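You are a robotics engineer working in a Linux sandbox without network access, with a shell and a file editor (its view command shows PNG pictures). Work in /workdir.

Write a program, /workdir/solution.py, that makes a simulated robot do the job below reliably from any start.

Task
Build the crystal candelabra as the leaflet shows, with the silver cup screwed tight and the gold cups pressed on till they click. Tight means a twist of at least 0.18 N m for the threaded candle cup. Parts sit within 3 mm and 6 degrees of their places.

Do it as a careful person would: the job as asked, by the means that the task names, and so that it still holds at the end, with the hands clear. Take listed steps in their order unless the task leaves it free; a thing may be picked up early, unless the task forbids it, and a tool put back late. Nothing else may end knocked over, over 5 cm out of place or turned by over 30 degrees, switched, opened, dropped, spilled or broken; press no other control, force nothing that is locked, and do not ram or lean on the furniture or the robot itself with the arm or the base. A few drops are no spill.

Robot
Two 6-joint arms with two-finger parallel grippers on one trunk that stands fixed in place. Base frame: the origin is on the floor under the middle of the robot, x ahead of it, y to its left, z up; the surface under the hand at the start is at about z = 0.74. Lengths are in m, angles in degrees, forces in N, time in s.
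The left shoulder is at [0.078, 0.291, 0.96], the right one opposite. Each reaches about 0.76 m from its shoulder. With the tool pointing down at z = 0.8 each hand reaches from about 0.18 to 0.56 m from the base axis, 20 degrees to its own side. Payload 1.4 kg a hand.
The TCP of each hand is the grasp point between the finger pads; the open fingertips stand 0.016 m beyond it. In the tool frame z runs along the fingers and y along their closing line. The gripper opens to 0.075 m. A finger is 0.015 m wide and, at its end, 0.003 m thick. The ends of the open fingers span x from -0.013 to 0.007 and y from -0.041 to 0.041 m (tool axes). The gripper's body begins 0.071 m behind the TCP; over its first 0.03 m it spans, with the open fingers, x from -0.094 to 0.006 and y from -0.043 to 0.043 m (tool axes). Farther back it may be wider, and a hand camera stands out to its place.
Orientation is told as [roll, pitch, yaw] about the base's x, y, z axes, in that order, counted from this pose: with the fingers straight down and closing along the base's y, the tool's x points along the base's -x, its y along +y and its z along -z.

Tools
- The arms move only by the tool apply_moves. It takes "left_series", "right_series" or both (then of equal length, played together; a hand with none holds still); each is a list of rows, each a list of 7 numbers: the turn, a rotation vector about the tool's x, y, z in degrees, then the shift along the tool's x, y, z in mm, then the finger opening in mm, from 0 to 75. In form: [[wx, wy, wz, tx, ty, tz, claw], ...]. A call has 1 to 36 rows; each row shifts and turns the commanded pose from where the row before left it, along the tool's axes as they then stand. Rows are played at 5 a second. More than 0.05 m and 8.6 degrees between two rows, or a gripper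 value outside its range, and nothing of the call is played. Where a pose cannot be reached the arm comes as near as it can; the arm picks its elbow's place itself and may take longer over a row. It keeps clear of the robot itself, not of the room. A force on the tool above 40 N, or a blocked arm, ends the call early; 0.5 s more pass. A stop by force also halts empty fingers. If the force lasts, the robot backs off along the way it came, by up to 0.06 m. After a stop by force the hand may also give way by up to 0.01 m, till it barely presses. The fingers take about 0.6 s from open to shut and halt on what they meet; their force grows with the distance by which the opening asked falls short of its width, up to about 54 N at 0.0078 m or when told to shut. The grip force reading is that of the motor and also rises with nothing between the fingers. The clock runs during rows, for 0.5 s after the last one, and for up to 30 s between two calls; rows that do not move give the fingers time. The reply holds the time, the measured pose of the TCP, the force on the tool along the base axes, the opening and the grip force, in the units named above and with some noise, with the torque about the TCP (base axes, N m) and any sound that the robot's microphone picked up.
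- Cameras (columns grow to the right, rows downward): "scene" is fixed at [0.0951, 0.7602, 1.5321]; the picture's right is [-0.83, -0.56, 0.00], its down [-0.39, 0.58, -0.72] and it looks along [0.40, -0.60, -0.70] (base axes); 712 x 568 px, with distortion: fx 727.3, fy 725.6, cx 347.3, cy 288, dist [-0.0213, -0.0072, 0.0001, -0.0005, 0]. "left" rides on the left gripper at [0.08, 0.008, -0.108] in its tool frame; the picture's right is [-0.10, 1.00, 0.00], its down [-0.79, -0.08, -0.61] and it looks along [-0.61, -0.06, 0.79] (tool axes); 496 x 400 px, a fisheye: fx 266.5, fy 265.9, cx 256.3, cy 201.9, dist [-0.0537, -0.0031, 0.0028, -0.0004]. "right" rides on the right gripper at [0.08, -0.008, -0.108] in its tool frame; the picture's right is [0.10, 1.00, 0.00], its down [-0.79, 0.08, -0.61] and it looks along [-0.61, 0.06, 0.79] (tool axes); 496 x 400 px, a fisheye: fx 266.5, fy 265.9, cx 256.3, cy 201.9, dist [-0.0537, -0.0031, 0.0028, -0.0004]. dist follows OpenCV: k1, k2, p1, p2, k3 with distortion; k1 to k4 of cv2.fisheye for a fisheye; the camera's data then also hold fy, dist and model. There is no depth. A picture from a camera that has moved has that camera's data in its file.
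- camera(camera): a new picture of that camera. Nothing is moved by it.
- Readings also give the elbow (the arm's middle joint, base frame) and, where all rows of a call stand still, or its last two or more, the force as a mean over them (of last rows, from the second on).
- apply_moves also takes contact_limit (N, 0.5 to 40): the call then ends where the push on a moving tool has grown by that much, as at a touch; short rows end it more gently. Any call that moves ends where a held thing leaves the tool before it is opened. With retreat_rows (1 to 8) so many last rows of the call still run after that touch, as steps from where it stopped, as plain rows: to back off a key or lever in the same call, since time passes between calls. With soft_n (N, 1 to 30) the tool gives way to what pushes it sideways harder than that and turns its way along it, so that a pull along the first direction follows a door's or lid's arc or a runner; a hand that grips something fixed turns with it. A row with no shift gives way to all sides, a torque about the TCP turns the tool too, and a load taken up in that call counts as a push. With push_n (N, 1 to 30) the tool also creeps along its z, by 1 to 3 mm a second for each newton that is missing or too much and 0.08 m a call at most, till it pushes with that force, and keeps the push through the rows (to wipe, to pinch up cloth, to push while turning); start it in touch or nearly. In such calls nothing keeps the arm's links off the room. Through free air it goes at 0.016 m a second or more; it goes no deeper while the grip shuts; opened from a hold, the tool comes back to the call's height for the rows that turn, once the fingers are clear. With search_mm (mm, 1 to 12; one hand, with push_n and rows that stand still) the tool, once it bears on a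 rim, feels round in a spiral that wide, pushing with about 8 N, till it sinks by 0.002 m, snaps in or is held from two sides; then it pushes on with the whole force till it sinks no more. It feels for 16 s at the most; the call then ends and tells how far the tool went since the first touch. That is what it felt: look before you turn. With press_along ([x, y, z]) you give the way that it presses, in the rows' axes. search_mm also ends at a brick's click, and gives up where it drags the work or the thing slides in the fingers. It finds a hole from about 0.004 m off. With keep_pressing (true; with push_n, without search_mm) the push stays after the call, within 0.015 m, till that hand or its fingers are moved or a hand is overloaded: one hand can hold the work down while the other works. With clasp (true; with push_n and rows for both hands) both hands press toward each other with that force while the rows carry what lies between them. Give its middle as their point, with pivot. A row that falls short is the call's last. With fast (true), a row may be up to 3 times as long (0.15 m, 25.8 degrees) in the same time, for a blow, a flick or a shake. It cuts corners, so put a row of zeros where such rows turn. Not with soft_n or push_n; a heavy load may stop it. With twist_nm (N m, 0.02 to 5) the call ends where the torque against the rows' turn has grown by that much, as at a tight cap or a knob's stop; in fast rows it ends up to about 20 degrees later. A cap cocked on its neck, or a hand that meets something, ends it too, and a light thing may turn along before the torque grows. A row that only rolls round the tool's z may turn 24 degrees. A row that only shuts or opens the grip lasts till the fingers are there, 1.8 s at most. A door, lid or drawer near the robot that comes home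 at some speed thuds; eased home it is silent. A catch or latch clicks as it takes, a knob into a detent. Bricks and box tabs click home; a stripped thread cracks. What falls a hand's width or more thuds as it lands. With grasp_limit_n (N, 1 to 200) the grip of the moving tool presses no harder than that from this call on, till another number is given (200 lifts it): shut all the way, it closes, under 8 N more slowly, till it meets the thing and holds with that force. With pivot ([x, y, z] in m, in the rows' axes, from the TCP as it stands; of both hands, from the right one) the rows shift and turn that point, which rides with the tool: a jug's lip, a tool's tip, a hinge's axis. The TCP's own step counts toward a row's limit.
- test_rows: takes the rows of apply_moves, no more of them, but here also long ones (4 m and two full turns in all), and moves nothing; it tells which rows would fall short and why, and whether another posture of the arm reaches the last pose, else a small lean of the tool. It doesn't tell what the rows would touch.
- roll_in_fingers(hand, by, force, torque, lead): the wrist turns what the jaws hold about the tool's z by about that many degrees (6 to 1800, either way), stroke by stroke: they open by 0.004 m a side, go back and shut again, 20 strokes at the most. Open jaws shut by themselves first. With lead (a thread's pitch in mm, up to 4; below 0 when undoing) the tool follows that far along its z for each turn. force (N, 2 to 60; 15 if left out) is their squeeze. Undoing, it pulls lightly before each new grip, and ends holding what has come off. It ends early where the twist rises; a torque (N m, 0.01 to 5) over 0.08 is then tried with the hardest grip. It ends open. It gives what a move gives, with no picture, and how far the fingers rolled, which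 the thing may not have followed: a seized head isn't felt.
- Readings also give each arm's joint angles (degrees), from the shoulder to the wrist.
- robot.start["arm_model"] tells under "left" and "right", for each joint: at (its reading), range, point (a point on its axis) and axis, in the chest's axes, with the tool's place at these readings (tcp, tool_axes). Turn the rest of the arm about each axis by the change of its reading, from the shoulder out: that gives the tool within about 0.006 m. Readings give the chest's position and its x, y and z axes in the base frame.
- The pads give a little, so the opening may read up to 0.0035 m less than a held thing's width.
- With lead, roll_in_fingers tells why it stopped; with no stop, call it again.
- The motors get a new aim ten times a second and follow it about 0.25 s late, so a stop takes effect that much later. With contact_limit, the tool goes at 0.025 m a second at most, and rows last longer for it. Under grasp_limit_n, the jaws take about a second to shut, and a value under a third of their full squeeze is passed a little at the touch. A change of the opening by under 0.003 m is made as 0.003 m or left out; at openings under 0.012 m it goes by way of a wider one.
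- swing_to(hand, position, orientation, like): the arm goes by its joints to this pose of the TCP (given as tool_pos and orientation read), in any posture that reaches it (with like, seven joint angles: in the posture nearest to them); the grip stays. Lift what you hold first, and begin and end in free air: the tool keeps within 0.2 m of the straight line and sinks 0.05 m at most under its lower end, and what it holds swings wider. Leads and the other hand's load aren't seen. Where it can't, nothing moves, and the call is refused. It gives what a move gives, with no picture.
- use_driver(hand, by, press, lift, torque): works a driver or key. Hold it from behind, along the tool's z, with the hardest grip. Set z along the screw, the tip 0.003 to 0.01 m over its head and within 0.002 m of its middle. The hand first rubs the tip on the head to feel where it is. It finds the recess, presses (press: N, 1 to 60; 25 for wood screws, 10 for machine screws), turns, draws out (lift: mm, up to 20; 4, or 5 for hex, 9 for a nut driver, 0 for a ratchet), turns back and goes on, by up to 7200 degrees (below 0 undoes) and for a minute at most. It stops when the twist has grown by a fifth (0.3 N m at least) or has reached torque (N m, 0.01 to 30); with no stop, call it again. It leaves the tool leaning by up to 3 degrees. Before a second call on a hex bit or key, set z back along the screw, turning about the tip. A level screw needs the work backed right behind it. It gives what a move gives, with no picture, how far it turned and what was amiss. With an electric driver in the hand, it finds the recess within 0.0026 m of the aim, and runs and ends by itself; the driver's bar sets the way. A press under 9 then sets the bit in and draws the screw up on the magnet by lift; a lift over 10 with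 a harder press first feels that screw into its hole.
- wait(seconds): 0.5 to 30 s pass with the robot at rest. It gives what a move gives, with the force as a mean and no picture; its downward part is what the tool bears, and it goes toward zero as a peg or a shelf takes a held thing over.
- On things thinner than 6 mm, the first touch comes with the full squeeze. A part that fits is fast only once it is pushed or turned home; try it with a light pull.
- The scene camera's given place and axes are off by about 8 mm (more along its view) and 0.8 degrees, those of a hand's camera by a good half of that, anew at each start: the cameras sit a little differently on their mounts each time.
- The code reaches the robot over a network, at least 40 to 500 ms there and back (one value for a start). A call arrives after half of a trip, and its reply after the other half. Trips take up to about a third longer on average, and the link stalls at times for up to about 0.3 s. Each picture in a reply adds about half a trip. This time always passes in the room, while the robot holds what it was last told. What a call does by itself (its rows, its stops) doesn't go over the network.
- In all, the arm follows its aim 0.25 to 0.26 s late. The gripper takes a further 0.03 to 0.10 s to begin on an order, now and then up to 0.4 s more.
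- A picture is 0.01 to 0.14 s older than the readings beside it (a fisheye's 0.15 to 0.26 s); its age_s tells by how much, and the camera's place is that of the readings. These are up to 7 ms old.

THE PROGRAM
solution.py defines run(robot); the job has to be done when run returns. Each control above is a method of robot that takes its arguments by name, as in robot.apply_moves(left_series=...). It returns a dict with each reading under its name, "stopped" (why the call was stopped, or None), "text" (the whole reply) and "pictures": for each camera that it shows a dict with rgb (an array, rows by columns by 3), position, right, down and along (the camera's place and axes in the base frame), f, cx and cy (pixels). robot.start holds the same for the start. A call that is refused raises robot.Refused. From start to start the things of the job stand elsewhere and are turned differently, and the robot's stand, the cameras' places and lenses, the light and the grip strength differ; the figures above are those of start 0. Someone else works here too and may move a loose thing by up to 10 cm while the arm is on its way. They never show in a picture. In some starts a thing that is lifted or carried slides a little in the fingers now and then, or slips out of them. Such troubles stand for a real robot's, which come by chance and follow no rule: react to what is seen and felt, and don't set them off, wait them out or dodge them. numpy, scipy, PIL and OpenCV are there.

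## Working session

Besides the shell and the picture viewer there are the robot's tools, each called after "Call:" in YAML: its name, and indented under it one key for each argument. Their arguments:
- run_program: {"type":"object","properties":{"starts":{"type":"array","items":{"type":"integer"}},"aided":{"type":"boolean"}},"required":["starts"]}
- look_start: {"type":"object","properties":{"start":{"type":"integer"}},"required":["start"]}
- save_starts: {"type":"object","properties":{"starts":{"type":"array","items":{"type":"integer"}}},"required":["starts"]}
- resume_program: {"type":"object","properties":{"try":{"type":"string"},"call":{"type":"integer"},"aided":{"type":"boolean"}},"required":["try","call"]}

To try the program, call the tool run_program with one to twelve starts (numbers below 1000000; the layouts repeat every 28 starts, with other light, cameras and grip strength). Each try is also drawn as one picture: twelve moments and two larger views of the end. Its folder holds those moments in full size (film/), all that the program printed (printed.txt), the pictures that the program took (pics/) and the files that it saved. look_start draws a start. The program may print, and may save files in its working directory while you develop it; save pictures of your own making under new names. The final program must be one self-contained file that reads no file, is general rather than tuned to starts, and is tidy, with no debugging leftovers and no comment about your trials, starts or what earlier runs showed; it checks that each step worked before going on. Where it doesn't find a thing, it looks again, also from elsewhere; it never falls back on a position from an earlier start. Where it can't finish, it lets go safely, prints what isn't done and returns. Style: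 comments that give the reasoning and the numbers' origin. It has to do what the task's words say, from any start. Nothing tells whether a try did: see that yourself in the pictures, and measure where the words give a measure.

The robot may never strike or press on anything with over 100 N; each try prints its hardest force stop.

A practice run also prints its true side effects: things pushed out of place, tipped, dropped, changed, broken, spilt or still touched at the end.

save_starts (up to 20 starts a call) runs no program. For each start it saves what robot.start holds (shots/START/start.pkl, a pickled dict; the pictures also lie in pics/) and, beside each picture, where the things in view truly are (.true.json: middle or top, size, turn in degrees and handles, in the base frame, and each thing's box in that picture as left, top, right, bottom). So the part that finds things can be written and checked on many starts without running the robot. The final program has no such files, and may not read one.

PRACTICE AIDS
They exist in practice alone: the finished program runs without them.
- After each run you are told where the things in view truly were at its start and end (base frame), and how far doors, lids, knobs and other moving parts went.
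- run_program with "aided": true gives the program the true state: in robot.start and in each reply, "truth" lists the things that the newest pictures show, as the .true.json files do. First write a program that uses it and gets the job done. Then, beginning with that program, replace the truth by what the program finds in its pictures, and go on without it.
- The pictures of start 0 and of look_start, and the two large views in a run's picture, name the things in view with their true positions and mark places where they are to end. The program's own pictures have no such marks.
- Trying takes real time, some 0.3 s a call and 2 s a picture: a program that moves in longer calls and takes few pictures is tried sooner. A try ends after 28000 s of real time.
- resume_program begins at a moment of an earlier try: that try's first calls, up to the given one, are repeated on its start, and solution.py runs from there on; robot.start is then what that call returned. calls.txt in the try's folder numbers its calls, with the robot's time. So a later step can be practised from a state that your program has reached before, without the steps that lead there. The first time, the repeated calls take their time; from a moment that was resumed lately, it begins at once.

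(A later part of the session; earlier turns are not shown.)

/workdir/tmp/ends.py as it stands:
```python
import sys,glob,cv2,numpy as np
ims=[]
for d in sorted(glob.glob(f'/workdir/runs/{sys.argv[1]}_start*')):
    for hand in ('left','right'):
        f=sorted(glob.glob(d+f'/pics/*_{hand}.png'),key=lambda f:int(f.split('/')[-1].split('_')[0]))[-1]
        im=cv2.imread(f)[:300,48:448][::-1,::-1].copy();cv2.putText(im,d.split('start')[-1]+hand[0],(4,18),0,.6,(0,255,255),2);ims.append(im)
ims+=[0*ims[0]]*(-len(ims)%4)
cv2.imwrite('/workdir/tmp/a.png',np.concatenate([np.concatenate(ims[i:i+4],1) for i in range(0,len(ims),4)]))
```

Call:
run_program:
  starts: [1020,1021,1022,1023,1024,1025,1026]

```text
start 1020: the program ran to its end; ended at 1529 s after 1005 calls; force stops 0; side effects: none; picture: runs/069_start1020/film.png
truly, at the start (base frame, m): candelabra foot middle [0.438, -0.011, 0.825], turned -178.0 degrees; large crystal ball middle [0.442, 0.554, 0.757], turned -89.0 degrees; spacer ring middle [0.362, 0.119, 0.747], turned 87.0 degrees; large crystal ball middle [0.601, 0.175, 0.757], turned -69.0 degrees; cross arm middle [0.333, 0.3, 0.761], turned 80.0 degrees; small crystal ball middle [0.495, 0.174, 0.755], turned -47.0 degrees; drip dish middle [0.425, -0.136, 0.746], turned 40.0 degrees; drip dish middle [0.391, -0.286, 0.746], turned -121.0 degrees; drip dish middle [0.282, 0.0, 0.746], turned 63.0 degrees; taper candle middle [0.553, -0.054, 0.798], turned -87.0 degrees; taper candle middle [0.556, -0.116, 0.798], turned -87.0 degrees; taper candle middle [0.559, -0.178, 0.798], turned -87.0 degrees; crystal drop middle [0.48, 0.348, 0.746], turned -98.0 degrees; crystal drop middle [0.477, 0.429, 0.746], turned -100.0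 degrees; crystal drop middle [0.728, 0.402, 0.746], turned -2.0 degrees; crystal drop middle [0.673, 0.398, 0.746], turned -6.0 degrees
truly, at the end (base frame, m): candelabra foot middle [0.329, -0.02, 0.825], turned -161.0 degrees; large crystal ball middle [0.328, -0.019, 0.783], turned -178.0 degrees; spacer ring middle [0.328, -0.019, 0.807], turned 67.0 degrees; large crystal ball middle [0.328, -0.019, 0.831], turned -104.0 degrees; cross arm middle [0.328, -0.02, 0.869], turned 91.0 degrees; small crystal ball middle [0.329, -0.02, 0.879], turned -78.0 degrees; drip dish middle [0.33, -0.14, 0.882], turned 49.0 degrees; drip dish middle [0.326, 0.1, 0.882], turned -61.0 degrees; drip dish middle [0.328, -0.019, 0.9], turned 62.0 degrees; taper candle middle [0.328, -0.02, 0.971], turned -101.0 degrees; taper candle middle [0.326, 0.1, 0.947], turned -92.0 degrees; taper candle middle [0.33, -0.14, 0.947], turned -70.0 degrees; crystal drop middle [0.388, -0.019, 0.841], turned 11.0 degrees; crystal drop middle [0.328, 0.04, 0.841], turned 140.0 degrees; crystal drop middle [0.268, -0.02, 0.841], turned 75.0 degrees; crystal drop middle [0.329, -0.079, 0.841], turned 155.0 degrees
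The twist on the silver cup reads 0.52 N m.
The gold cup has clicked.
The gold cup has clicked.
The candelabra is built.

start 1021: the program ran to its end; ended at 1738 s after 979 calls; force stops 0; side effects: none; picture: runs/069_start1021/film.png
truly, at the start (base frame, m): candelabra foot middle [0.514, -0.022, 0.825], turned 54.0 degrees; large crystal ball middle [0.532, 0.133, 0.757], turned 83.0 degrees; spacer ring middle [0.21, 0.066, 0.747], turned 19.0 degrees; large crystal ball middle [0.345, 0.525, 0.757], turned 23.0 degrees; cross arm middle [0.297, 0.282, 0.761], turned -96.0 degrees; small crystal ball middle [0.666, 0.319, 0.755], turned 60.0 degrees; drip dish middle [0.282, -0.194, 0.746], turned 19.0 degrees; drip dish middle [0.292, -0.31, 0.746], turned 101.0 degrees; drip dish middle [0.295, -0.082, 0.746], turned 73.0 degrees; taper candle middle [0.558, -0.181, 0.798], turned -99.0 degrees; taper candle middle [0.548, -0.242, 0.798], turned -99.0 degrees; taper candle middle [0.538, -0.303, 0.798], turned -99.0 degrees; crystal drop middle [0.43, 0.469, 0.746], turned 67.0 degrees; crystal drop middle [0.478, 0.328, 0.746], turned -30.0 degrees; crystal drop middle [0.433, 0.226, 0.746], turned 44.0 degrees; crystal drop middle [0.348, 0.031, 0.746], turned 86.0 degrees
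truly, at the end (base frame, m): candelabra foot middle [0.396, 0.157, 0.825], turned 87.0 degrees; large crystal ball middle [0.396, 0.156, 0.831], turned 89.0 degrees; spacer ring middle [0.395, 0.157, 0.807], turned -71.0 degrees; large crystal ball middle [0.396, 0.156, 0.783], turned -34.0 degrees; cross arm middle [0.396, 0.156, 0.869], turned -92.0 degrees; small crystal ball middle [0.396, 0.157, 0.879], turned 88.0 degrees; drip dish middle [0.4, 0.276, 0.882], turned 89.0 degrees; drip dish middle [0.392, 0.036, 0.882], turned 100.0 degrees; drip dish middle [0.396, 0.156, 0.9], turned 111.0 degrees; taper candle middle [0.4, 0.276, 0.947], turned -61.0 degrees; taper candle middle [0.392, 0.036, 0.947], turned -59.0 degrees; taper candle middle [0.396, 0.156, 0.971], turned -50.0 degrees; crystal drop middle [0.393, 0.096, 0.841], turned 76.0 degrees; crystal drop middle [0.335, 0.158, 0.841], turned -14.0 degrees; crystal drop middle [0.455, 0.155, 0.841], turned 105.0 degrees; crystal drop middle [0.398, 0.217, 0.841], turned 98.0 degrees
The twist on the silver cup reads 0.40 N m.
The gold cup has clicked.
The gold cup has clicked.
The candelabra is built.

start 1022: the program ran to its end; ended at 1367 s after 951 calls; force stops 0; side effects: none; picture: runs/069_start1022/film.png
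truly, at the start (base frame, m): candelabra foot middle [0.529, 0.06, 0.825], turned 75.0 degrees; large crystal ball middle [0.479, 0.47, 0.757], turned -131.0 degrees; spacer ring middle [0.623, 0.287, 0.747], turned -85.0 degrees; large crystal ball middle [0.44, 0.208, 0.757], turned -159.0 degrees; cross arm middle [0.325, 0.275, 0.761], turned -90.0 degrees; small crystal ball middle [0.362, -0.036, 0.755], turned 129.0 degrees; drip dish middle [0.392, -0.422, 0.746], turned 160.0 degrees; drip dish middle [0.373, -0.12, 0.746], turned 118.0 degrees; drip dish middle [0.245, -0.139, 0.746], turned -161.0 degrees; taper candle middle [0.572, -0.11, 0.798], turned -107.0 degrees; taper candle middle [0.554, -0.169, 0.798], turned -107.0 degrees; taper candle middle [0.536, -0.228, 0.798], turned -107.0 degrees; crystal drop middle [0.466, 0.367, 0.746], turned -99.0 degrees; crystal drop middle [0.619, 0.365, 0.746], turned 145.0 degrees; crystal drop middle [0.504, 0.2, 0.746], turned 5.0 degrees; crystal drop middle [0.372, 0.047, 0.746], turned 141.0 degrees
truly, at the end (base frame, m): candelabra foot middle [0.387, 0.073, 0.825], turned 85.0 degrees; large crystal ball middle [0.387, 0.073, 0.783], turned 152.0 degrees; spacer ring middle [0.387, 0.073, 0.807], turned -134.0 degrees; large crystal ball middle [0.387, 0.072, 0.831], turned 171.0 degrees; cross arm middle [0.387, 0.072, 0.869], turned -98.0 degrees; small crystal ball middle [0.387, 0.072, 0.879], turned -50.0 degrees; drip dish middle [0.387, 0.072, 0.9], turned -133.0 degrees; drip dish middle [0.404, 0.191, 0.882], turned 118.0 degrees; drip dish middle [0.371, -0.046, 0.882], turned -104.0 degrees; taper candle middle [0.369, -0.047, 0.947], turned -88.0 degrees; taper candle middle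 [0.404, 0.191, 0.947], turned -71.0 degrees; taper candle middle [0.387, 0.072, 0.971], turned -71.0 degrees; crystal drop middle [0.379, 0.013, 0.841], turned 109.0 degrees; crystal drop middle [0.328, 0.081, 0.841], turned -40.0 degrees; crystal drop middle [0.395, 0.132, 0.841], turned 88.0 degrees; crystal drop middle [0.447, 0.064, 0.841], turned 148.0 degrees
The twist on the silver cup reads 0.41 N m.
The gold cup has clicked.
The gold cup has clicked.
The candelabra is built.

start 1023: the program ran to its end; ended at 1607 s after 974 calls; force stops 0; side effects: none; picture: runs/069_start1023/film.png
truly, at the start (base frame, m): candelabra foot middle [0.578, -0.078, 0.825], turned 6.0 degrees; large crystal ball middle [0.517, 0.378, 0.757], turned -13.0 degrees; spacer ring middle [0.48, 0.123, 0.747], turned 93.0 degrees; large crystal ball middle [0.613, 0.079, 0.757], turned 118.0 degrees; cross arm middle [0.334, 0.184, 0.761], turned 112.0 degrees; small crystal ball middle [0.721, 0.373, 0.755], turned 40.0 degrees; drip dish middle [0.332, -0.029, 0.746], turned 165.0 degrees; drip dish middle [0.435, -0.028, 0.746], turned -136.0 degrees; drip dish middle [0.34, -0.162, 0.746], turned 69.0 degrees; taper candle middle [0.518, -0.224, 0.798], turned -92.0 degrees; taper candle middle [0.516, -0.286, 0.798], turned -92.0 degrees; taper candle middle [0.513, -0.348, 0.798], turned -92.0 degrees; crystal drop middle [0.523, 0.182, 0.746], turned -55.0 degrees; crystal drop middle [0.539, 0.074, 0.746], turned -5.0 degrees; crystal drop middle [0.49, 0.069, 0.746], turned 9.0 degrees; crystal drop middle [0.698, 0.281, 0.746], turned 160.0 degrees
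truly, at the end (base frame, m): candelabra foot middle [0.314, -0.113, 0.825], turned 21.0 degrees; large crystal ball middle [0.315, -0.113, 0.831], turned -84.0 degrees; spacer ring middle [0.314, -0.113, 0.807], turned 52.0 degrees; large crystal ball middle [0.314, -0.113, 0.783], turned 79.0 degrees; cross arm middle [0.314, -0.113, 0.869], turned 86.0 degrees; small crystal ball middle [0.315, -0.112, 0.879], turned -11.0 degrees; drip dish middle [0.305, -0.234, 0.882], turned 96.0 degrees; drip dish middle [0.314, -0.112, 0.9], turned -158.0 degrees; drip dish middle [0.323, 0.006, 0.882], turned 55.0 degrees; taper candle middle [0.305, -0.234, 0.947], turned -92.0 degrees; taper candle middle [0.323, 0.007, 0.947], turned -40.0 degrees; taper candle middle [0.315, -0.112, 0.971], turned -51.0 degrees; crystal drop middle [0.318, -0.053, 0.841], turned 59.0 degrees; crystal drop middle [0.31, -0.174, 0.841], turned -144.0 degrees; crystal drop middle [0.373, -0.117, 0.841], turned -12.0 degrees; crystal drop middle [0.254, -0.109, 0.841], turned -156.0 degrees
Trouble: the drip dish is no longer where it was.
The twist on the silver cup reads 0.47 N m.
The gold cup has clicked.
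The gold cup has clicked.
The candelabra is built.

start 1024: the program ran to its end; ended at 1832 s after 1085 calls; force stops 0; side effects: none; picture: runs/069_start1024/film.png
truly, at the start (base frame, m): candelabra foot middle [0.513, 0.015, 0.825], turned -88.0 degrees; large crystal ball middle [0.604, 0.162, 0.757], turned -130.0 degrees; spacer ring middle [0.285, -0.064, 0.747], turned 61.0 degrees; large crystal ball middle [0.637, 0.079, 0.757], turned 151.0 degrees; cross arm middle [0.332, 0.244, 0.761], turned -92.0 degrees; small crystal ball middle [0.463, 0.521, 0.755], turned 147.0 degrees; drip dish middle [0.421, -0.126, 0.746], turned -90.0 degrees; drip dish middle [0.391, 0.029, 0.746], turned -105.0 degrees; drip dish middle [0.29, 0.028, 0.746], turned 84.0 degrees; taper candle middle [0.629, -0.149, 0.798], turned -113.0 degrees; taper candle middle [0.605, -0.206, 0.798], turned -113.0 degrees; taper candle middle [0.581, -0.263, 0.798], turned -113.0 degrees; crystal drop middle [0.493, 0.324, 0.746], turned -30.0 degrees; crystal drop middle [0.51, 0.22, 0.746], turned 174.0 degrees; crystal drop middle [0.631, -0.055, 0.746], turned 163.0 degrees; crystal drop middle [0.489, 0.44, 0.746], turned 169.0 degrees
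truly, at the end (base frame, m): candelabra foot middle [0.431, 0.152, 0.825], turned -52.0 degrees; large crystal ball middle [0.431, 0.152, 0.831], turned -171.0 degrees; spacer ring middle [0.43, 0.153, 0.807], turned 100.0 degrees; large crystal ball middle [0.43, 0.152, 0.783], turned 157.0 degrees; cross arm middle [0.43, 0.152, 0.869], turned -89.0 degrees; small crystal ball middle [0.431, 0.152, 0.879], turned 98.0 degrees; drip dish middle [0.43, 0.153, 0.9], turned -61.0 degrees; drip dish middle [0.433, 0.032, 0.882], turned -106.0 degrees; drip dish middle [0.428, 0.272, 0.882], turned 131.0 degrees; taper candle middle [0.433, 0.032, 0.947], turned -87.0 degrees; taper candle middle [0.431, 0.152, 0.971], turned -69.0 degrees; crystal drop middle [0.489, 0.153, 0.841], turned 6.0 degrees; crystal drop middle [0.431, 0.093, 0.841], turned 51.0 degrees; crystal drop middle [0.371, 0.151, 0.841], turned -163.0 degrees; crystal drop middle [0.428, 0.212, 0.841], turned 115.0 degrees; threaded candle cup middle [0.431, 0.152, 0.919], turned -147.0 degrees
Trouble: the work is no longer where it was.
Trouble: the cross arm slipped out of the left hand.
Trouble: the right arm was stopped in row 2 (right hand): the held thing left the tool; the commanded pose is now the measured one.
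The twist on the silver cup reads 0.30 N m.
The gold cup has clicked.
The gold cup has clicked.
The candelabra is built.

start 1025: the program ran to its end; ended at 1686 s after 964 calls; force stops 0; side effects: none; picture: runs/069_start1025/film.png
truly, at the start (base frame, m): candelabra foot middle [0.523, 0.004, 0.825], turned -80.0 degrees; large crystal ball middle [0.458, 0.463, 0.757], turned 89.0 degrees; spacer ring middle [0.532, -0.159, 0.747], turned 110.0 degrees; large crystal ball middle [0.366, -0.074, 0.757], turned 19.0 degrees; cross arm middle [0.386, 0.279, 0.761], turned 92.0 degrees; small crystal ball middle [0.653, 0.079, 0.755], turned -164.0 degrees; drip dish middle [0.417, -0.235, 0.746], turned 25.0 degrees; drip dish middle [0.314, -0.181, 0.746], turned 130.0 degrees; drip dish middle [0.494, -0.362, 0.746], turned -51.0 degrees; taper candle middle [0.595, -0.213, 0.798], turned -90.0 degrees; taper candle middle [0.594, -0.275, 0.798], turned -90.0 degrees; taper candle middle [0.594, -0.337, 0.798], turned -90.0 degrees; crystal drop middle [0.456, 0.267, 0.746], turned 97.0 degrees; crystal drop middle [0.521, 0.207, 0.746], turned -81.0 degrees; crystal drop middle [0.565, 0.479, 0.746], turned 50.0 degrees; crystal drop middle [0.426, -0.115, 0.746], turned 29.0 degrees
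truly, at the end (base frame, m): candelabra foot middle [0.316, 0.053, 0.825], turned -48.0 degrees; large crystal ball middle [0.315, 0.053, 0.783], turned 32.0 degrees; spacer ring middle [0.315, 0.053, 0.807], turned 140.0 degrees; large crystal ball middle [0.315, 0.053, 0.831], turned 36.0 degrees; cross arm middle [0.315, 0.053, 0.869], turned 92.0 degrees; small crystal ball middle [0.315, 0.052, 0.879], turned -177.0 degrees; drip dish middle [0.316, 0.052, 0.9], turned 73.0 degrees; drip dish middle [0.319, -0.067, 0.882], turned 131.0 degrees; drip dish middle [0.311, 0.173, 0.882], turned 18.0 degrees; taper candle middle [0.319, -0.067, 0.947], turned -59.0 degrees; taper candle middle [0.316, 0.053, 0.971], turned -39.0 degrees; taper candle middle [0.311, 0.173, 0.947], turned -29.0 degrees; crystal drop middle [0.313, 0.113, 0.841], turned 123.0 degrees; crystal drop middle [0.317, -0.006, 0.841], turned 116.0 degrees; crystal drop middle [0.254, 0.05, 0.841], turned -43.0 degrees; crystal drop middle [0.374, 0.054, 0.841], turned 122.0 degrees
Trouble: the fingers shut to 0.3 mm on the large ball.
The twist on the silver cup reads 0.41 N m.
The gold cup has clicked.
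The gold cup has clicked.
The candelabra is built.

start 1026: the program ran to its end; ended at 1342 s after 915 calls; force stops 0; side effects: none; picture: runs/069_start1026/film.png
truly, at the start (base frame, m): candelabra foot middle [0.458, 0.081, 0.825], turned -88.0 degrees; large crystal ball middle [0.424, 0.354, 0.757], turned -35.0 degrees; spacer ring middle [0.434, 0.569, 0.747], turned -55.0 degrees; large crystal ball middle [0.594, 0.059, 0.757], turned -99.0 degrees; cross arm middle [0.286, 0.4, 0.761], turned -92.0 degrees; small crystal ball middle [0.399, 0.201, 0.755], turned 121.0 degrees; drip dish middle [0.466, -0.073, 0.746], turned -85.0 degrees; drip dish middle [0.28, 0.146, 0.746], turned 97.0 degrees; drip dish middle [0.54, -0.339, 0.746], turned 136.0 degrees; taper candle middle [0.409, -0.169, 0.798], turned -77.0 degrees; taper candle middle [0.423, -0.23, 0.798], turned -77.0 degrees; taper candle middle [0.437, -0.29, 0.798], turned -77.0 degrees; crystal drop middle [0.441, 0.471, 0.746], turned -141.0 degrees; crystal drop middle [0.563, 0.124, 0.746], turned 141.0 degrees; crystal drop middle [0.509, 0.203, 0.746], turned 52.0 degrees; crystal drop middle [0.254, 0.03, 0.746], turned 26.0 degrees
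truly, at the end (base frame, m): candelabra foot middle [0.407, 0.128, 0.825], turned -69.0 degrees; large crystal ball middle [0.407, 0.128, 0.783], turned -77.0 degrees; spacer ring middle [0.407, 0.127, 0.807], turned -124.0 degrees; large crystal ball middle [0.407, 0.129, 0.831], turned -130.0 degrees; cross arm middle [0.407, 0.129, 0.869], turned -92.0 degrees; small crystal ball middle [0.407, 0.128, 0.879], turned 59.0 degrees; drip dish middle [0.407, 0.128, 0.9], turned -86.0 degrees; drip dish middle [0.411, 0.249, 0.882], turned 145.0 degrees; drip dish middle [0.403, 0.009, 0.882], turned 176.0 degrees; taper candle middle [0.41, 0.249, 0.947], turned -22.0 degrees; taper candle middle [0.407, 0.128, 0.971], turned -40.0 degrees; taper candle middle [0.404, 0.008, 0.947], turned -40.0 degrees; crystal drop middle [0.466, 0.127, 0.841], turned 72.0 degrees; crystal drop middle [0.347, 0.13, 0.841], turned 136.0 degrees; crystal drop middle [0.405, 0.069, 0.841], turned 101.0 degrees; crystal drop middle [0.409, 0.189, 0.841], turned 24.0 degrees
The twist on the silver cup reads 0.43 N m.
The gold cup has clicked.
The gold cup has clicked.
The candelabra is built.
```

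```bash
cd /workdir
rm -f tmp/a.png; python3 tmp/ends.py 069; ls runs/069_start1024 runs/069_start1024/film
```

```text
runs/069_start1024:
calls.txt
film
film.png
pics
printed.txt
solution.py

runs/069_start1024/film:
00_0s.png
01_49s.png
02_98s.png
03_145s.png
04_264s.png
05_420s.png
06_646s.png
07_839s.png
08_1034s.png
09_1210s.png
10_1492s.png
11_1832s.png
```

View /workdir/tmp/a.png

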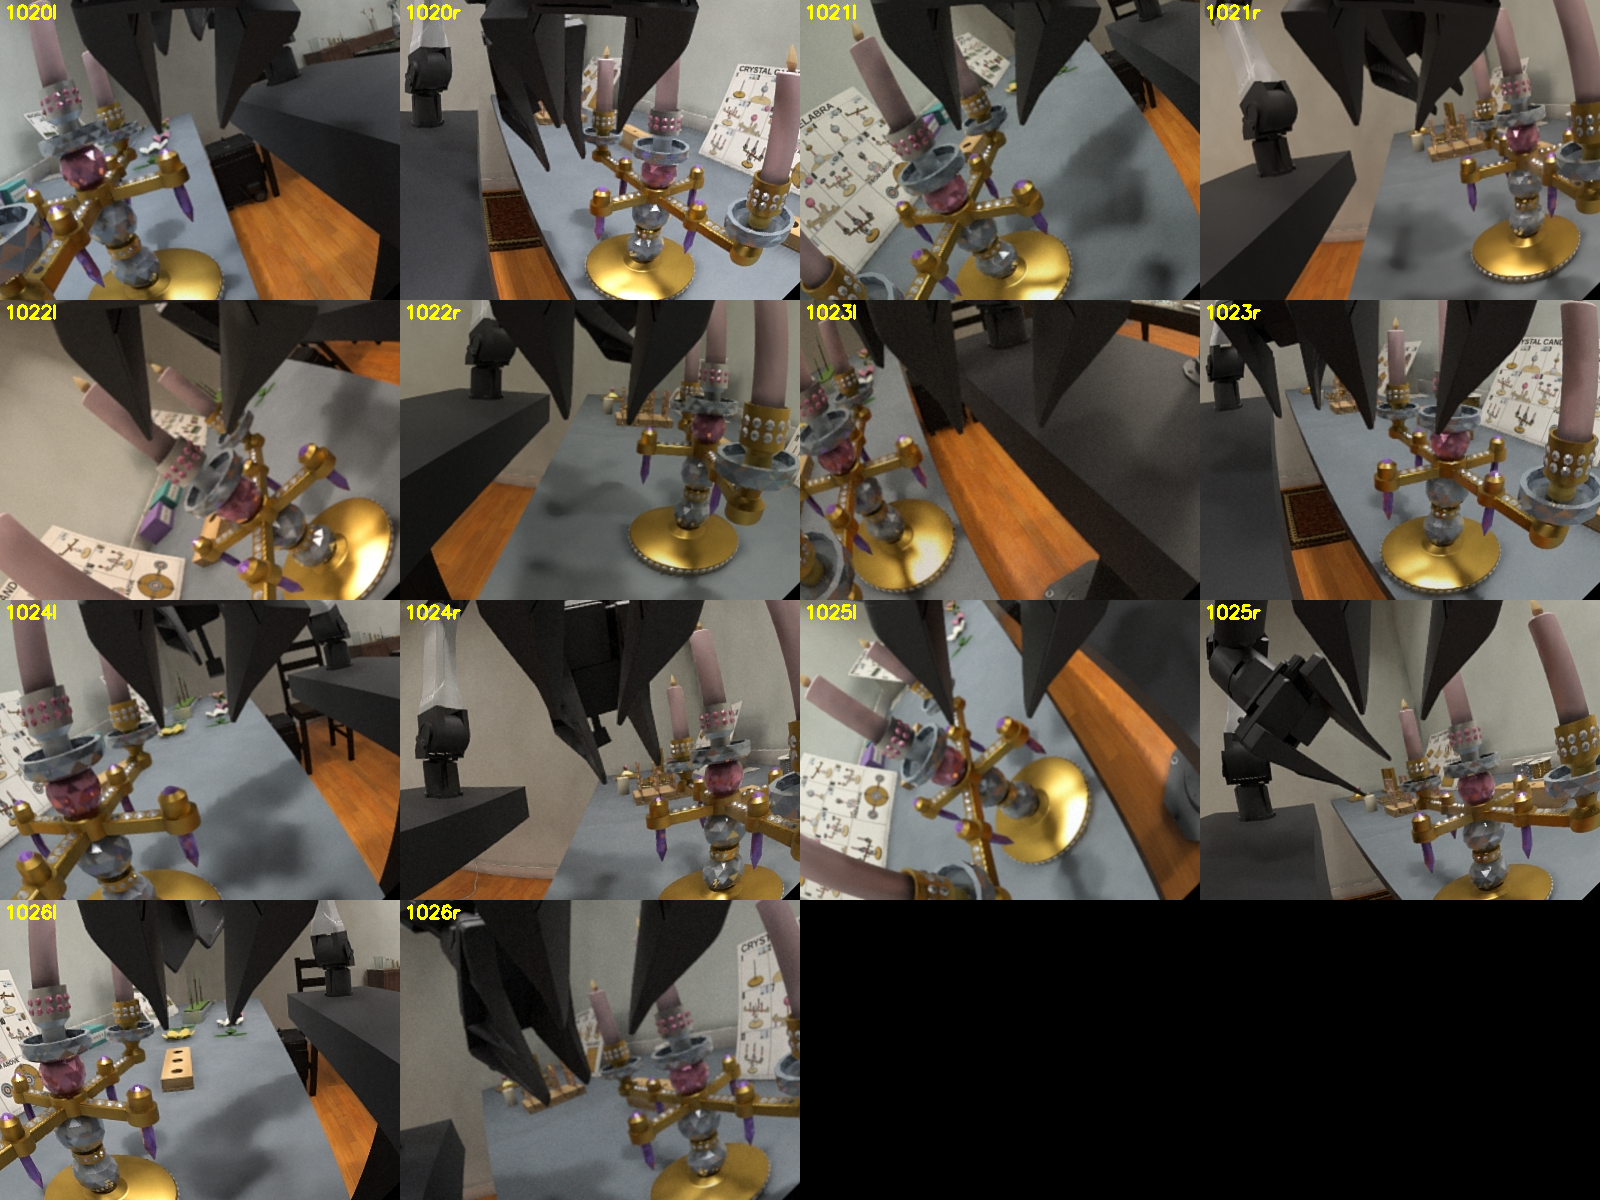

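View /workdir/runs/069_start1024/film.png

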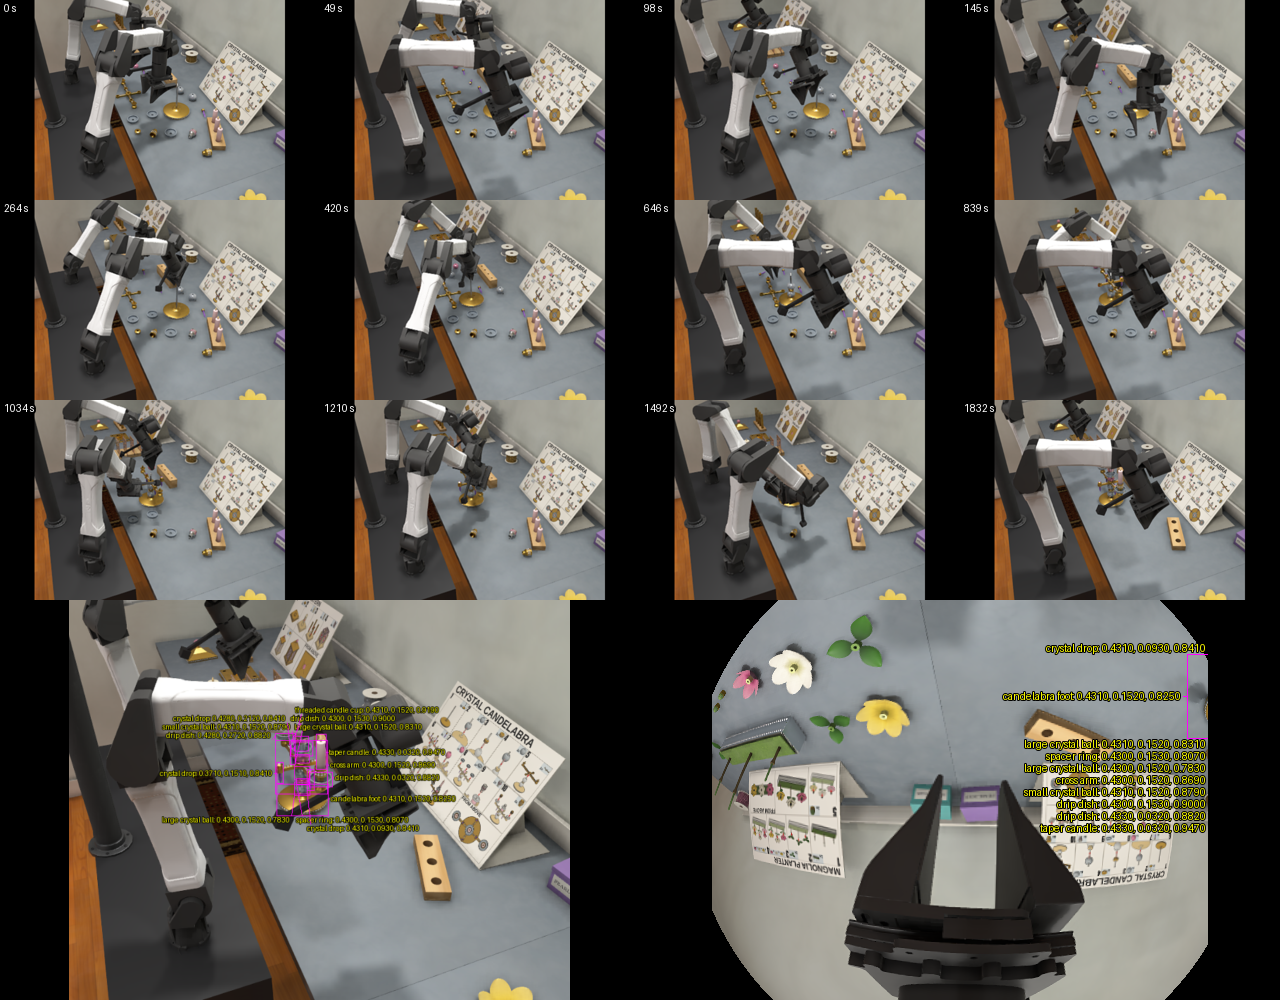

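Call:
run_program:
  starts: [1027,1028,1029,1030,1031,1032,1033]

```text
start 1027: the program ran to its end; ended at 1497 s after 1020 calls; force stops 0; side effects: none; picture: runs/070_start1027/film.png
truly, at the start (base frame, m): candelabra foot middle [0.41, -0.06, 0.825], turned -90.0 degrees; large crystal ball middle [0.382, 0.181, 0.757], turned 9.0 degrees; spacer ring middle [0.366, -0.195, 0.747], turned 158.0 degrees; large crystal ball middle [0.628, 0.235, 0.757], turned 98.0 degrees; cross arm middle [0.24, 0.07, 0.761], turned 85.0 degrees; small crystal ball middle [0.408, 0.409, 0.755], turned 55.0 degrees; drip dish middle [0.274, -0.136, 0.746], turned 73.0 degrees; drip dish middle [0.246, -0.46, 0.746], turned -124.0 degrees; drip dish middle [0.26, -0.338, 0.746], turned 160.0 degrees; taper candle middle [0.362, -0.269, 0.798], turned -88.0 degrees; taper candle middle [0.365, -0.331, 0.798], turned -88.0 degrees; taper candle middle [0.367, -0.393, 0.798], turned -88.0 degrees; crystal drop middle [0.323, 0.303, 0.746], turned -75.0 degrees; crystal drop middle [0.524, 0.156, 0.746], turned 13.0 degrees; crystal drop middle [0.399, 0.097, 0.746], turned -4.0 degrees; crystal drop middle [0.493, 0.339, 0.746], turned -114.0 degrees
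truly, at the end (base frame, m): candelabra foot middle [0.35, 0.153, 0.825], turned -51.0 degrees; large crystal ball middle [0.349, 0.153, 0.783], turned -33.0 degrees; spacer ring middle [0.35, 0.154, 0.807], turned -173.0 degrees; large crystal ball middle [0.349, 0.153, 0.831], turned 109.0 degrees; cross arm middle [0.349, 0.153, 0.869], turned 87.0 degrees; small crystal ball middle [0.349, 0.153, 0.879], turned 5.0 degrees; drip dish middle [0.349, 0.154, 0.9], turned 103.0 degrees; drip dish middle [0.343, 0.034, 0.882], turned 16.0 degrees; drip dish middle [0.354, 0.274, 0.882], turned -120.0 degrees; taper candle middle [0.35, 0.153, 0.971], turned -30.0 degrees; taper candle middle [0.355, 0.273, 0.947], turned -22.0 degrees; taper candle middle [0.343, 0.033, 0.947], turned -19.0 degrees; crystal drop middle [0.346, 0.093, 0.841], turned 39.0 degrees; crystal drop middle [0.288, 0.157, 0.841], turned -146.0 degrees; crystal drop middle [0.352, 0.214, 0.841], turned 41.0 degrees; crystal drop middle [0.408, 0.151, 0.841], turned -7.0 degrees
The twist on the silver cup reads 0.39 N m.
The gold cup has clicked.
The gold cup has clicked.
The candelabra is built.

start 1028: the program ran to its end; ended at 1593 s after 993 calls; force stops 0; side effects: none; picture: runs/070_start1028/film.png
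truly, at the start (base frame, m): candelabra foot middle [0.459, -0.054, 0.825], turned -90.0 degrees; large crystal ball middle [0.439, 0.404, 0.757], turned 76.0 degrees; spacer ring middle [0.56, 0.112, 0.747], turned 57.0 degrees; large crystal ball middle [0.48, 0.098, 0.757], turned -29.0 degrees; cross arm middle [0.307, 0.277, 0.761], turned -82.0 degrees; small crystal ball middle [0.445, 0.331, 0.755], turned -60.0 degrees; drip dish middle [0.525, -0.178, 0.746], turned 93.0 degrees; drip dish middle [0.272, -0.018, 0.746], turned 101.0 degrees; drip dish middle [0.565, -0.381, 0.746], turned -1.0 degrees; taper candle middle [0.453, -0.323, 0.798], turned -95.0 degrees; taper candle middle [0.448, -0.385, 0.798], turned -95.0 degrees; taper candle middle [0.443, -0.446, 0.798], turned -95.0 degrees; crystal drop middle [0.447, 0.185, 0.746], turned 22.0 degrees; crystal drop middle [0.492, 0.223, 0.746], turned 0.0 degrees; crystal drop middle [0.596, -0.027, 0.746], turned 147.0 degrees; crystal drop middle [0.597, -0.093, 0.746], turned -55.0 degrees
truly, at the end (base frame, m): candelabra foot middle [0.366, 0.062, 0.825], turned -58.0 degrees; large crystal ball middle [0.365, 0.062, 0.783], turned 17.0 degrees; spacer ring middle [0.365, 0.062, 0.807], turned 49.0 degrees; large crystal ball middle [0.366, 0.062, 0.831], turned -49.0 degrees; cross arm middle [0.366, 0.062, 0.869], turned -90.0 degrees; drip dish middle [0.365, 0.061, 0.9], turned 124.0 degrees; drip dish middle [0.365, 0.182, 0.882], turned 160.0 degrees; drip dish middle [0.366, -0.057, 0.882], turned 88.0 degrees; taper candle middle [0.366, 0.062, 0.971], turned -40.0 degrees; taper candle middle [0.367, -0.059, 0.947], turned -40.0 degrees; crystal drop middle [0.366, 0.002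, 0.841], turned 147.0 degrees; crystal drop middle [0.425, 0.062, 0.841], turned -143.0 degrees; threaded candle cup middle [0.366, 0.062, 0.919], turned -162.0 degrees; push-on candle cup middle [0.365, 0.182, 0.899], turned 173.0 degrees; push-on candle cup middle [0.366, -0.058, 0.899], turned 124.0 degrees; candle block middle [0.448, -0.384, 0.753], turned -95.0 degrees
The twist on the silver cup reads 0.40 N m.
The gold cup has clicked.
The gold cup has clicked.
The candelabra is built.

start 1029: the program ran to its end; ended at 1797 s after 1045 calls; force stops 0; side effects: none; picture: runs/070_start1029/film.png
truly, at the start (base frame, m): candelabra foot middle [0.431, -0.042, 0.825], turned 172.0 degrees; large crystal ball middle [0.421, 0.154, 0.757], turned -105.0 degrees; spacer ring middle [0.344, 0.079, 0.747], turned 10.0 degrees; large crystal ball middle [0.531, 0.452, 0.757], turned 29.0 degrees; cross arm middle [0.292, 0.246, 0.761], turned -91.0 degrees; small crystal ball middle [0.63, 0.216, 0.755], turned 106.0 degrees; drip dish middle [0.424, -0.406, 0.746], turned -89.0 degrees; drip dish middle [0.229, 0.049, 0.746], turned 74.0 degrees; drip dish middle [0.237, -0.094, 0.746], turned 96.0 degrees; taper candle middle [0.583, -0.204, 0.798], turned -114.0 degrees; taper candle middle [0.558, -0.261, 0.798], turned -114.0 degrees; taper candle middle [0.533, -0.317, 0.798], turned -114.0 degrees; crystal drop middle [0.709, 0.329, 0.746], turned 79.0 degrees; crystal drop middle [0.424, 0.266, 0.746], turned -50.0 degrees; crystal drop middle [0.579, 0.029, 0.746], turned -78.0 degrees; crystal drop middle [0.454, 0.345, 0.746], turned 165.0 degrees
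truly, at the end (base frame, m): candelabra foot middle [0.392, -0.1, 0.825], turned 163.0 degrees; large crystal ball middle [0.393, -0.1, 0.831], turned 169.0 degrees; spacer ring middle [0.392, -0.1, 0.807], turned -14.0 degrees; large crystal ball middle [0.392, -0.101, 0.783], turned -44.0 degrees; cross arm middle [0.392, -0.1, 0.869], turned -94.0 degrees; small crystal ball middle [0.392, -0.1, 0.879], turned 59.0 degrees; drip dish middle [0.392, -0.1, 0.9], turned -53.0 degrees; drip dish middle [0.384, -0.22, 0.882], turned -20.0 degrees; drip dish middle [0.399, 0.02, 0.882], turned 159.0 degrees; taper candle middle [0.384, -0.22, 0.947], turned -131.0 degrees; taper candle middle [0.399, 0.02, 0.947], turned -82.0 degrees; taper candle middle [0.392, -0.101, 0.971], turned -82.0 degrees; crystal drop middle [0.332, -0.096, 0.841], turned 9.0 degrees; crystal drop middle [0.395, -0.04, 0.841], turned 46.0 degrees; crystal drop middle [0.389, -0.16, 0.841], turned -66.0 degrees; crystal drop middle [0.451, -0.104, 0.841], turned 48.0 degrees
Trouble: the large ball slipped out of the left hand.
Trouble: the cross arm is no longer where it was.
The twist on the silver cup reads 0.33 N m.
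The gold cup has clicked.
The gold cup has clicked.
The candelabra is built.

start 1030: the program ran to its end; ended at 1703 s after 1057 calls; force stops 0; side effects: none; picture: runs/070_start1030/film.png
truly, at the start (base frame, m): candelabra foot middle [0.509, 0.005, 0.825], turned -1.0 degrees; large crystal ball middle [0.744, 0.321, 0.757], turned 138.0 degrees; spacer ring middle [0.606, -0.081, 0.747], turned -91.0 degrees; large crystal ball middle [0.488, 0.481, 0.757], turned -171.0 degrees; cross arm middle [0.366, 0.267, 0.761], turned -82.0 degrees; small crystal ball middle [0.498, 0.17, 0.755], turned 175.0 degrees; drip dish middle [0.293, 0.027, 0.746], turned -95.0 degrees; drip dish middle [0.328, -0.393, 0.746], turned 78.0 degrees; drip dish middle [0.369, -0.195, 0.746], turned 96.0 degrees; taper candle middle [0.534, -0.276, 0.798], turned -79.0 degrees; taper candle middle [0.546, -0.337, 0.798], turned -79.0 degrees; taper candle middle [0.558, -0.397, 0.798], turned -79.0 degrees; crystal drop middle [0.665, 0.301, 0.746], turned 1.0 degrees; crystal drop middle [0.573, 0.456, 0.746], turned 92.0 degrees; crystal drop middle [0.395, -0.002, 0.746], turned 41.0 degrees; crystal drop middle [0.681, 0.196, 0.746], turned 20.0 degrees
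truly, at the end (base frame, m): candelabra foot middle [0.319, -0.007, 0.825], turned 27.0 degrees; large crystal ball middle [0.319, -0.007, 0.831], turned 113.0 degrees; spacer ring middle [0.319, -0.008, 0.807], turned -57.0 degrees; large crystal ball middle [0.319, -0.007, 0.783], turned 117.0 degrees; cross arm middle [0.319, -0.007, 0.869], turned -95.0 degrees; small crystal ball middle [0.319, -0.007, 0.879], turned 141.0 degrees; drip dish middle [0.319, -0.007, 0.9], turned -101.0 degrees; drip dish middle [0.329, 0.113, 0.882], turned 174.0 degrees; drip dish middle [0.309, -0.126, 0.882], turned 82.0 degrees; taper candle middle [0.32, -0.007, 0.971], turned -40.0 degrees; taper candle middle [0.329, 0.112, 0.947], turned -21.0 degrees; taper candle middle [0.308, -0.127, 0.947], turned -32.0 degrees; crystal drop middle [0.259, -0.001, 0.841], turned 130.0 degrees; crystal drop middle [0.324, 0.053, 0.841], turned -58.0 degrees; crystal drop middle [0.378, -0.011, 0.841], turned -10.0 degrees; crystal drop middle [0.314, -0.065, 0.841], turned 40.0 degrees
Trouble: the drip dish is no longer where it was.
The twist on the silver cup reads 0.43 N m.
The gold cup has clicked.
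The gold cup has clicked.
The candelabra is built.

start 1031: the program ran to its end; ended at 2157 s after 1175 calls; force stops 0; side effects: none; picture: runs/070_start1031/film.png
truly, at the start (base frame, m): candelabra foot middle [0.466, -0.021, 0.825], turned -80.0 degrees; large crystal ball middle [0.586, 0.516, 0.757], turned -139.0 degrees; spacer ring middle [0.245, 0.083, 0.747], turned -13.0 degrees; large crystal ball middle [0.509, 0.136, 0.757], turned 125.0 degrees; cross arm middle [0.313, 0.347, 0.761], turned 84.0 degrees; small crystal ball middle [0.444, 0.276, 0.755], turned -107.0 degrees; drip dish middle [0.326, -0.144, 0.746], turned 32.0 degrees; drip dish middle [0.342, -0.302, 0.746], turned -6.0 degrees; drip dish middle [0.295, -0.399, 0.746], turned 156.0 degrees; taper candle middle [0.515, -0.178, 0.798], turned -90.0 degrees; taper candle middle [0.515, -0.24, 0.798], turned -90.0 degrees; taper candle middle [0.515, -0.302, 0.798], turned -90.0 degrees; crystal drop middle [0.643, 0.396, 0.746], turned 88.0 degrees; crystal drop middle [0.663, 0.335, 0.746], turned 135.0 degrees; crystal drop middle [0.671, 0.268, 0.746], turned 45.0 degrees; crystal drop middle [0.339, 0.049, 0.746], turned 50.0 degrees
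truly, at the end (base frame, m): candelabra foot middle [0.311, -0.008, 0.825], turned -54.0 degrees; large crystal ball middle [0.31, -0.008, 0.831], turned 150.0 degrees; spacer ring middle [0.311, -0.008, 0.807], turned -28.0 degrees; large crystal ball middle [0.311, -0.008, 0.783], turned 94.0 degrees; cross arm middle [0.311, -0.008, 0.869], turned 88.0 degrees; small crystal ball middle [0.311, -0.008, 0.879], turned -159.0 degrees; drip dish middle [0.305, -0.128, 0.882], turned 60.0 degrees; drip dish middle [0.311, -0.008, 0.9], turned 40.0 degrees; drip dish middle [0.315, 0.111, 0.882], turned -101.0 degrees; taper candle middle [0.306, -0.128, 0.947], turned -70.0 degrees; taper candle middle [0.316, 0.112, 0.947], turned -24.0 degrees; taper candle middle [0.311, -0.008, 0.971], turned -42.0 degrees; crystal drop middle [0.313, 0.052, 0.841], turned -17.0 degrees; crystal drop middle [0.307, -0.068, 0.841], turned 106.0 degrees; crystal drop middle [0.25, -0.006, 0.841], turned 4.0 degrees; crystal drop middle [0.37, -0.01, 0.841], turned -151.0 degrees
Trouble: the left arm was stopped in row 3 (left hand): the held thing left the tool; the commanded pose is now the measured one.
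Trouble: the silver cup is no longer where it was.
The twist on the silver cup reads 0.51 N m.
The gold cup has clicked.
Trouble: the left hand is held back by 9 mm.
Trouble: the fingers shut to 0.0 mm on the gold cup.
The gold cup has clicked.
The candelabra is built.

start 1032: the program ran to its end; ended at 1614 s after 1005 calls; force stops 0; side effects: none; picture: runs/070_start1032/film.png
truly, at the start (base frame, m): candelabra foot middle [0.559, -0.079, 0.825], turned 44.0 degrees; large crystal ball middle [0.379, 0.374, 0.757], turned -125.0 degrees; spacer ring middle [0.404, -0.124, 0.747], turned 24.0 degrees; large crystal ball middle [0.589, 0.063, 0.757], turned -1.0 degrees; cross arm middle [0.356, 0.157, 0.761], turned -88.0 degrees; small crystal ball middle [0.479, 0.195, 0.755], turned -160.0 degrees; drip dish middle [0.328, -0.219, 0.746], turned -124.0 degrees; drip dish middle [0.541, -0.222, 0.746], turned -3.0 degrees; drip dish middle [0.308, -0.4, 0.746], turned 41.0 degrees; taper candle middle [0.465, -0.322, 0.798], turned -115.0 degrees; taper candle middle [0.439, -0.378, 0.798], turned -115.0 degrees; taper candle middle [0.413, -0.434, 0.798], turned -115.0 degrees; crystal drop middle [0.487, 0.262, 0.746], turned 95.0 degrees; crystal drop middle [0.518, 0.345, 0.746], turned -96.0 degrees; crystal drop middle [0.496, 0.117, 0.746], turned -146.0 degrees; crystal drop middle [0.637, 0.101, 0.746], turned 173.0 degrees
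truly, at the end (base frame, m): candelabra foot middle [0.304, -0.065, 0.825], turned 66.0 degrees; large crystal ball middle [0.304, -0.065, 0.783], turned -174.0 degrees; spacer ring middle [0.303, -0.065, 0.807], turned 38.0 degrees; large crystal ball middle [0.304, -0.065, 0.831], turned -61.0 degrees; cross arm middle [0.304, -0.064, 0.869], turned -91.0 degrees; small crystal ball middle [0.304, -0.064, 0.879], turned 169.0 degrees; drip dish middle [0.302, -0.184, 0.882], turned -87.0 degrees; drip dish middle [0.304, -0.064, 0.9], turned 23.0 degrees; drip dish middle [0.306, 0.056, 0.882], turned 123.0 degrees; taper candle middle [0.301, -0.184, 0.947], turned -81.0 degrees; taper candle middle [0.306, 0.055, 0.947], turned -50.0 degrees; taper candle middle [0.303, -0.065, 0.971], turned -51.0 degrees; crystal drop middle [0.302, -0.125, 0.841], turned -60.0 degrees; crystal drop middle [0.363, -0.065, 0.841], turned -28.0 degrees; crystal drop middle [0.304, -0.004, 0.841], turned -27.0 degrees; crystal drop middle [0.244, -0.063, 0.841], turned 154.0 degrees
Trouble: the large ball is no longer where it was.
The twist on the silver cup reads 0.39 N m.
The gold cup has clicked.
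The gold cup has clicked.
The candelabra is built.

start 1033: the program ran to its end; ended at 1609 s after 974 calls; force stops 0; side effects: none; picture: runs/070_start1033/film.png
truly, at the start (base frame, m): candelabra foot middle [0.521, -0.138, 0.825], turned 70.0 degrees; large crystal ball middle [0.518, -0.001, 0.757], turned -113.0 degrees; spacer ring middle [0.485, 0.137, 0.747], turned 64.0 degrees; large crystal ball middle [0.403, 0.075, 0.757], turned 70.0 degrees; cross arm middle [0.397, 0.318, 0.761], turned -96.0 degrees; small crystal ball middle [0.626, 0.218, 0.755], turned 146.0 degrees; drip dish middle [0.37, -0.266, 0.746], turned 121.0 degrees; drip dish middle [0.271, -0.022, 0.746], turned -71.0 degrees; drip dish middle [0.362, -0.507, 0.746], turned 121.0 degrees; taper candle middle [0.592, -0.309, 0.798], turned -111.0 degrees; taper candle middle [0.57, -0.367, 0.798], turned -111.0 degrees; taper candle middle [0.547, -0.424, 0.798], turned -111.0 degrees; crystal drop middle [0.549, 0.315, 0.746], turned 93.0 degrees; crystal drop middle [0.576, 0.39, 0.746], turned -122.0 degrees; crystal drop middle [0.728, 0.228, 0.746], turned 179.0 degrees; crystal drop middle [0.395, -0.134, 0.746], turned -154.0 degrees
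truly, at the end (base frame, m): candelabra foot middle [0.381, 0.087, 0.825], turned 100.0 degrees; large crystal ball middle [0.381, 0.087, 0.783], turned -94.0 degrees; spacer ring middle [0.381, 0.086, 0.807], turned 53.0 degrees; large crystal ball middle [0.381, 0.086, 0.831], turned 55.0 degrees; cross arm middle [0.381, 0.087, 0.869], turned -90.0 degrees; small crystal ball middle [0.38, 0.087, 0.879], turned 116.0 degrees; drip dish middle [0.381, 0.086, 0.9], turned 160.0 degrees; drip dish middle [0.38, 0.208, 0.882], turned -22.0 degrees; drip dish middle [0.381, -0.033, 0.882], turned -169.0 degrees; taper candle middle [0.381, -0.033, 0.947], turned -70.0 degrees; taper candle middle [0.381, 0.207, 0.947], turned -42.0 degrees; taper candle middle [0.381, 0.087, 0.971], turned -39.0 degrees; crystal drop middle [0.32, 0.087, 0.841], turned 34.0 degrees; crystal drop middle [0.44, 0.088, 0.841], turned 135.0 degrees; crystal drop middle [0.38, 0.028, 0.841], turned 118.0 degrees; crystal drop middle [0.38, 0.148, 0.841], turned -111.0 degrees
The twist on the silver cup reads 0.41 N m.
The gold cup has clicked.
The gold cup has clicked.
The candelabra is built.
```

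```bash
cd /workdir; rm -f tmp/a.png; python3 tmp/ends.py 070
```

```text
(no output)
```

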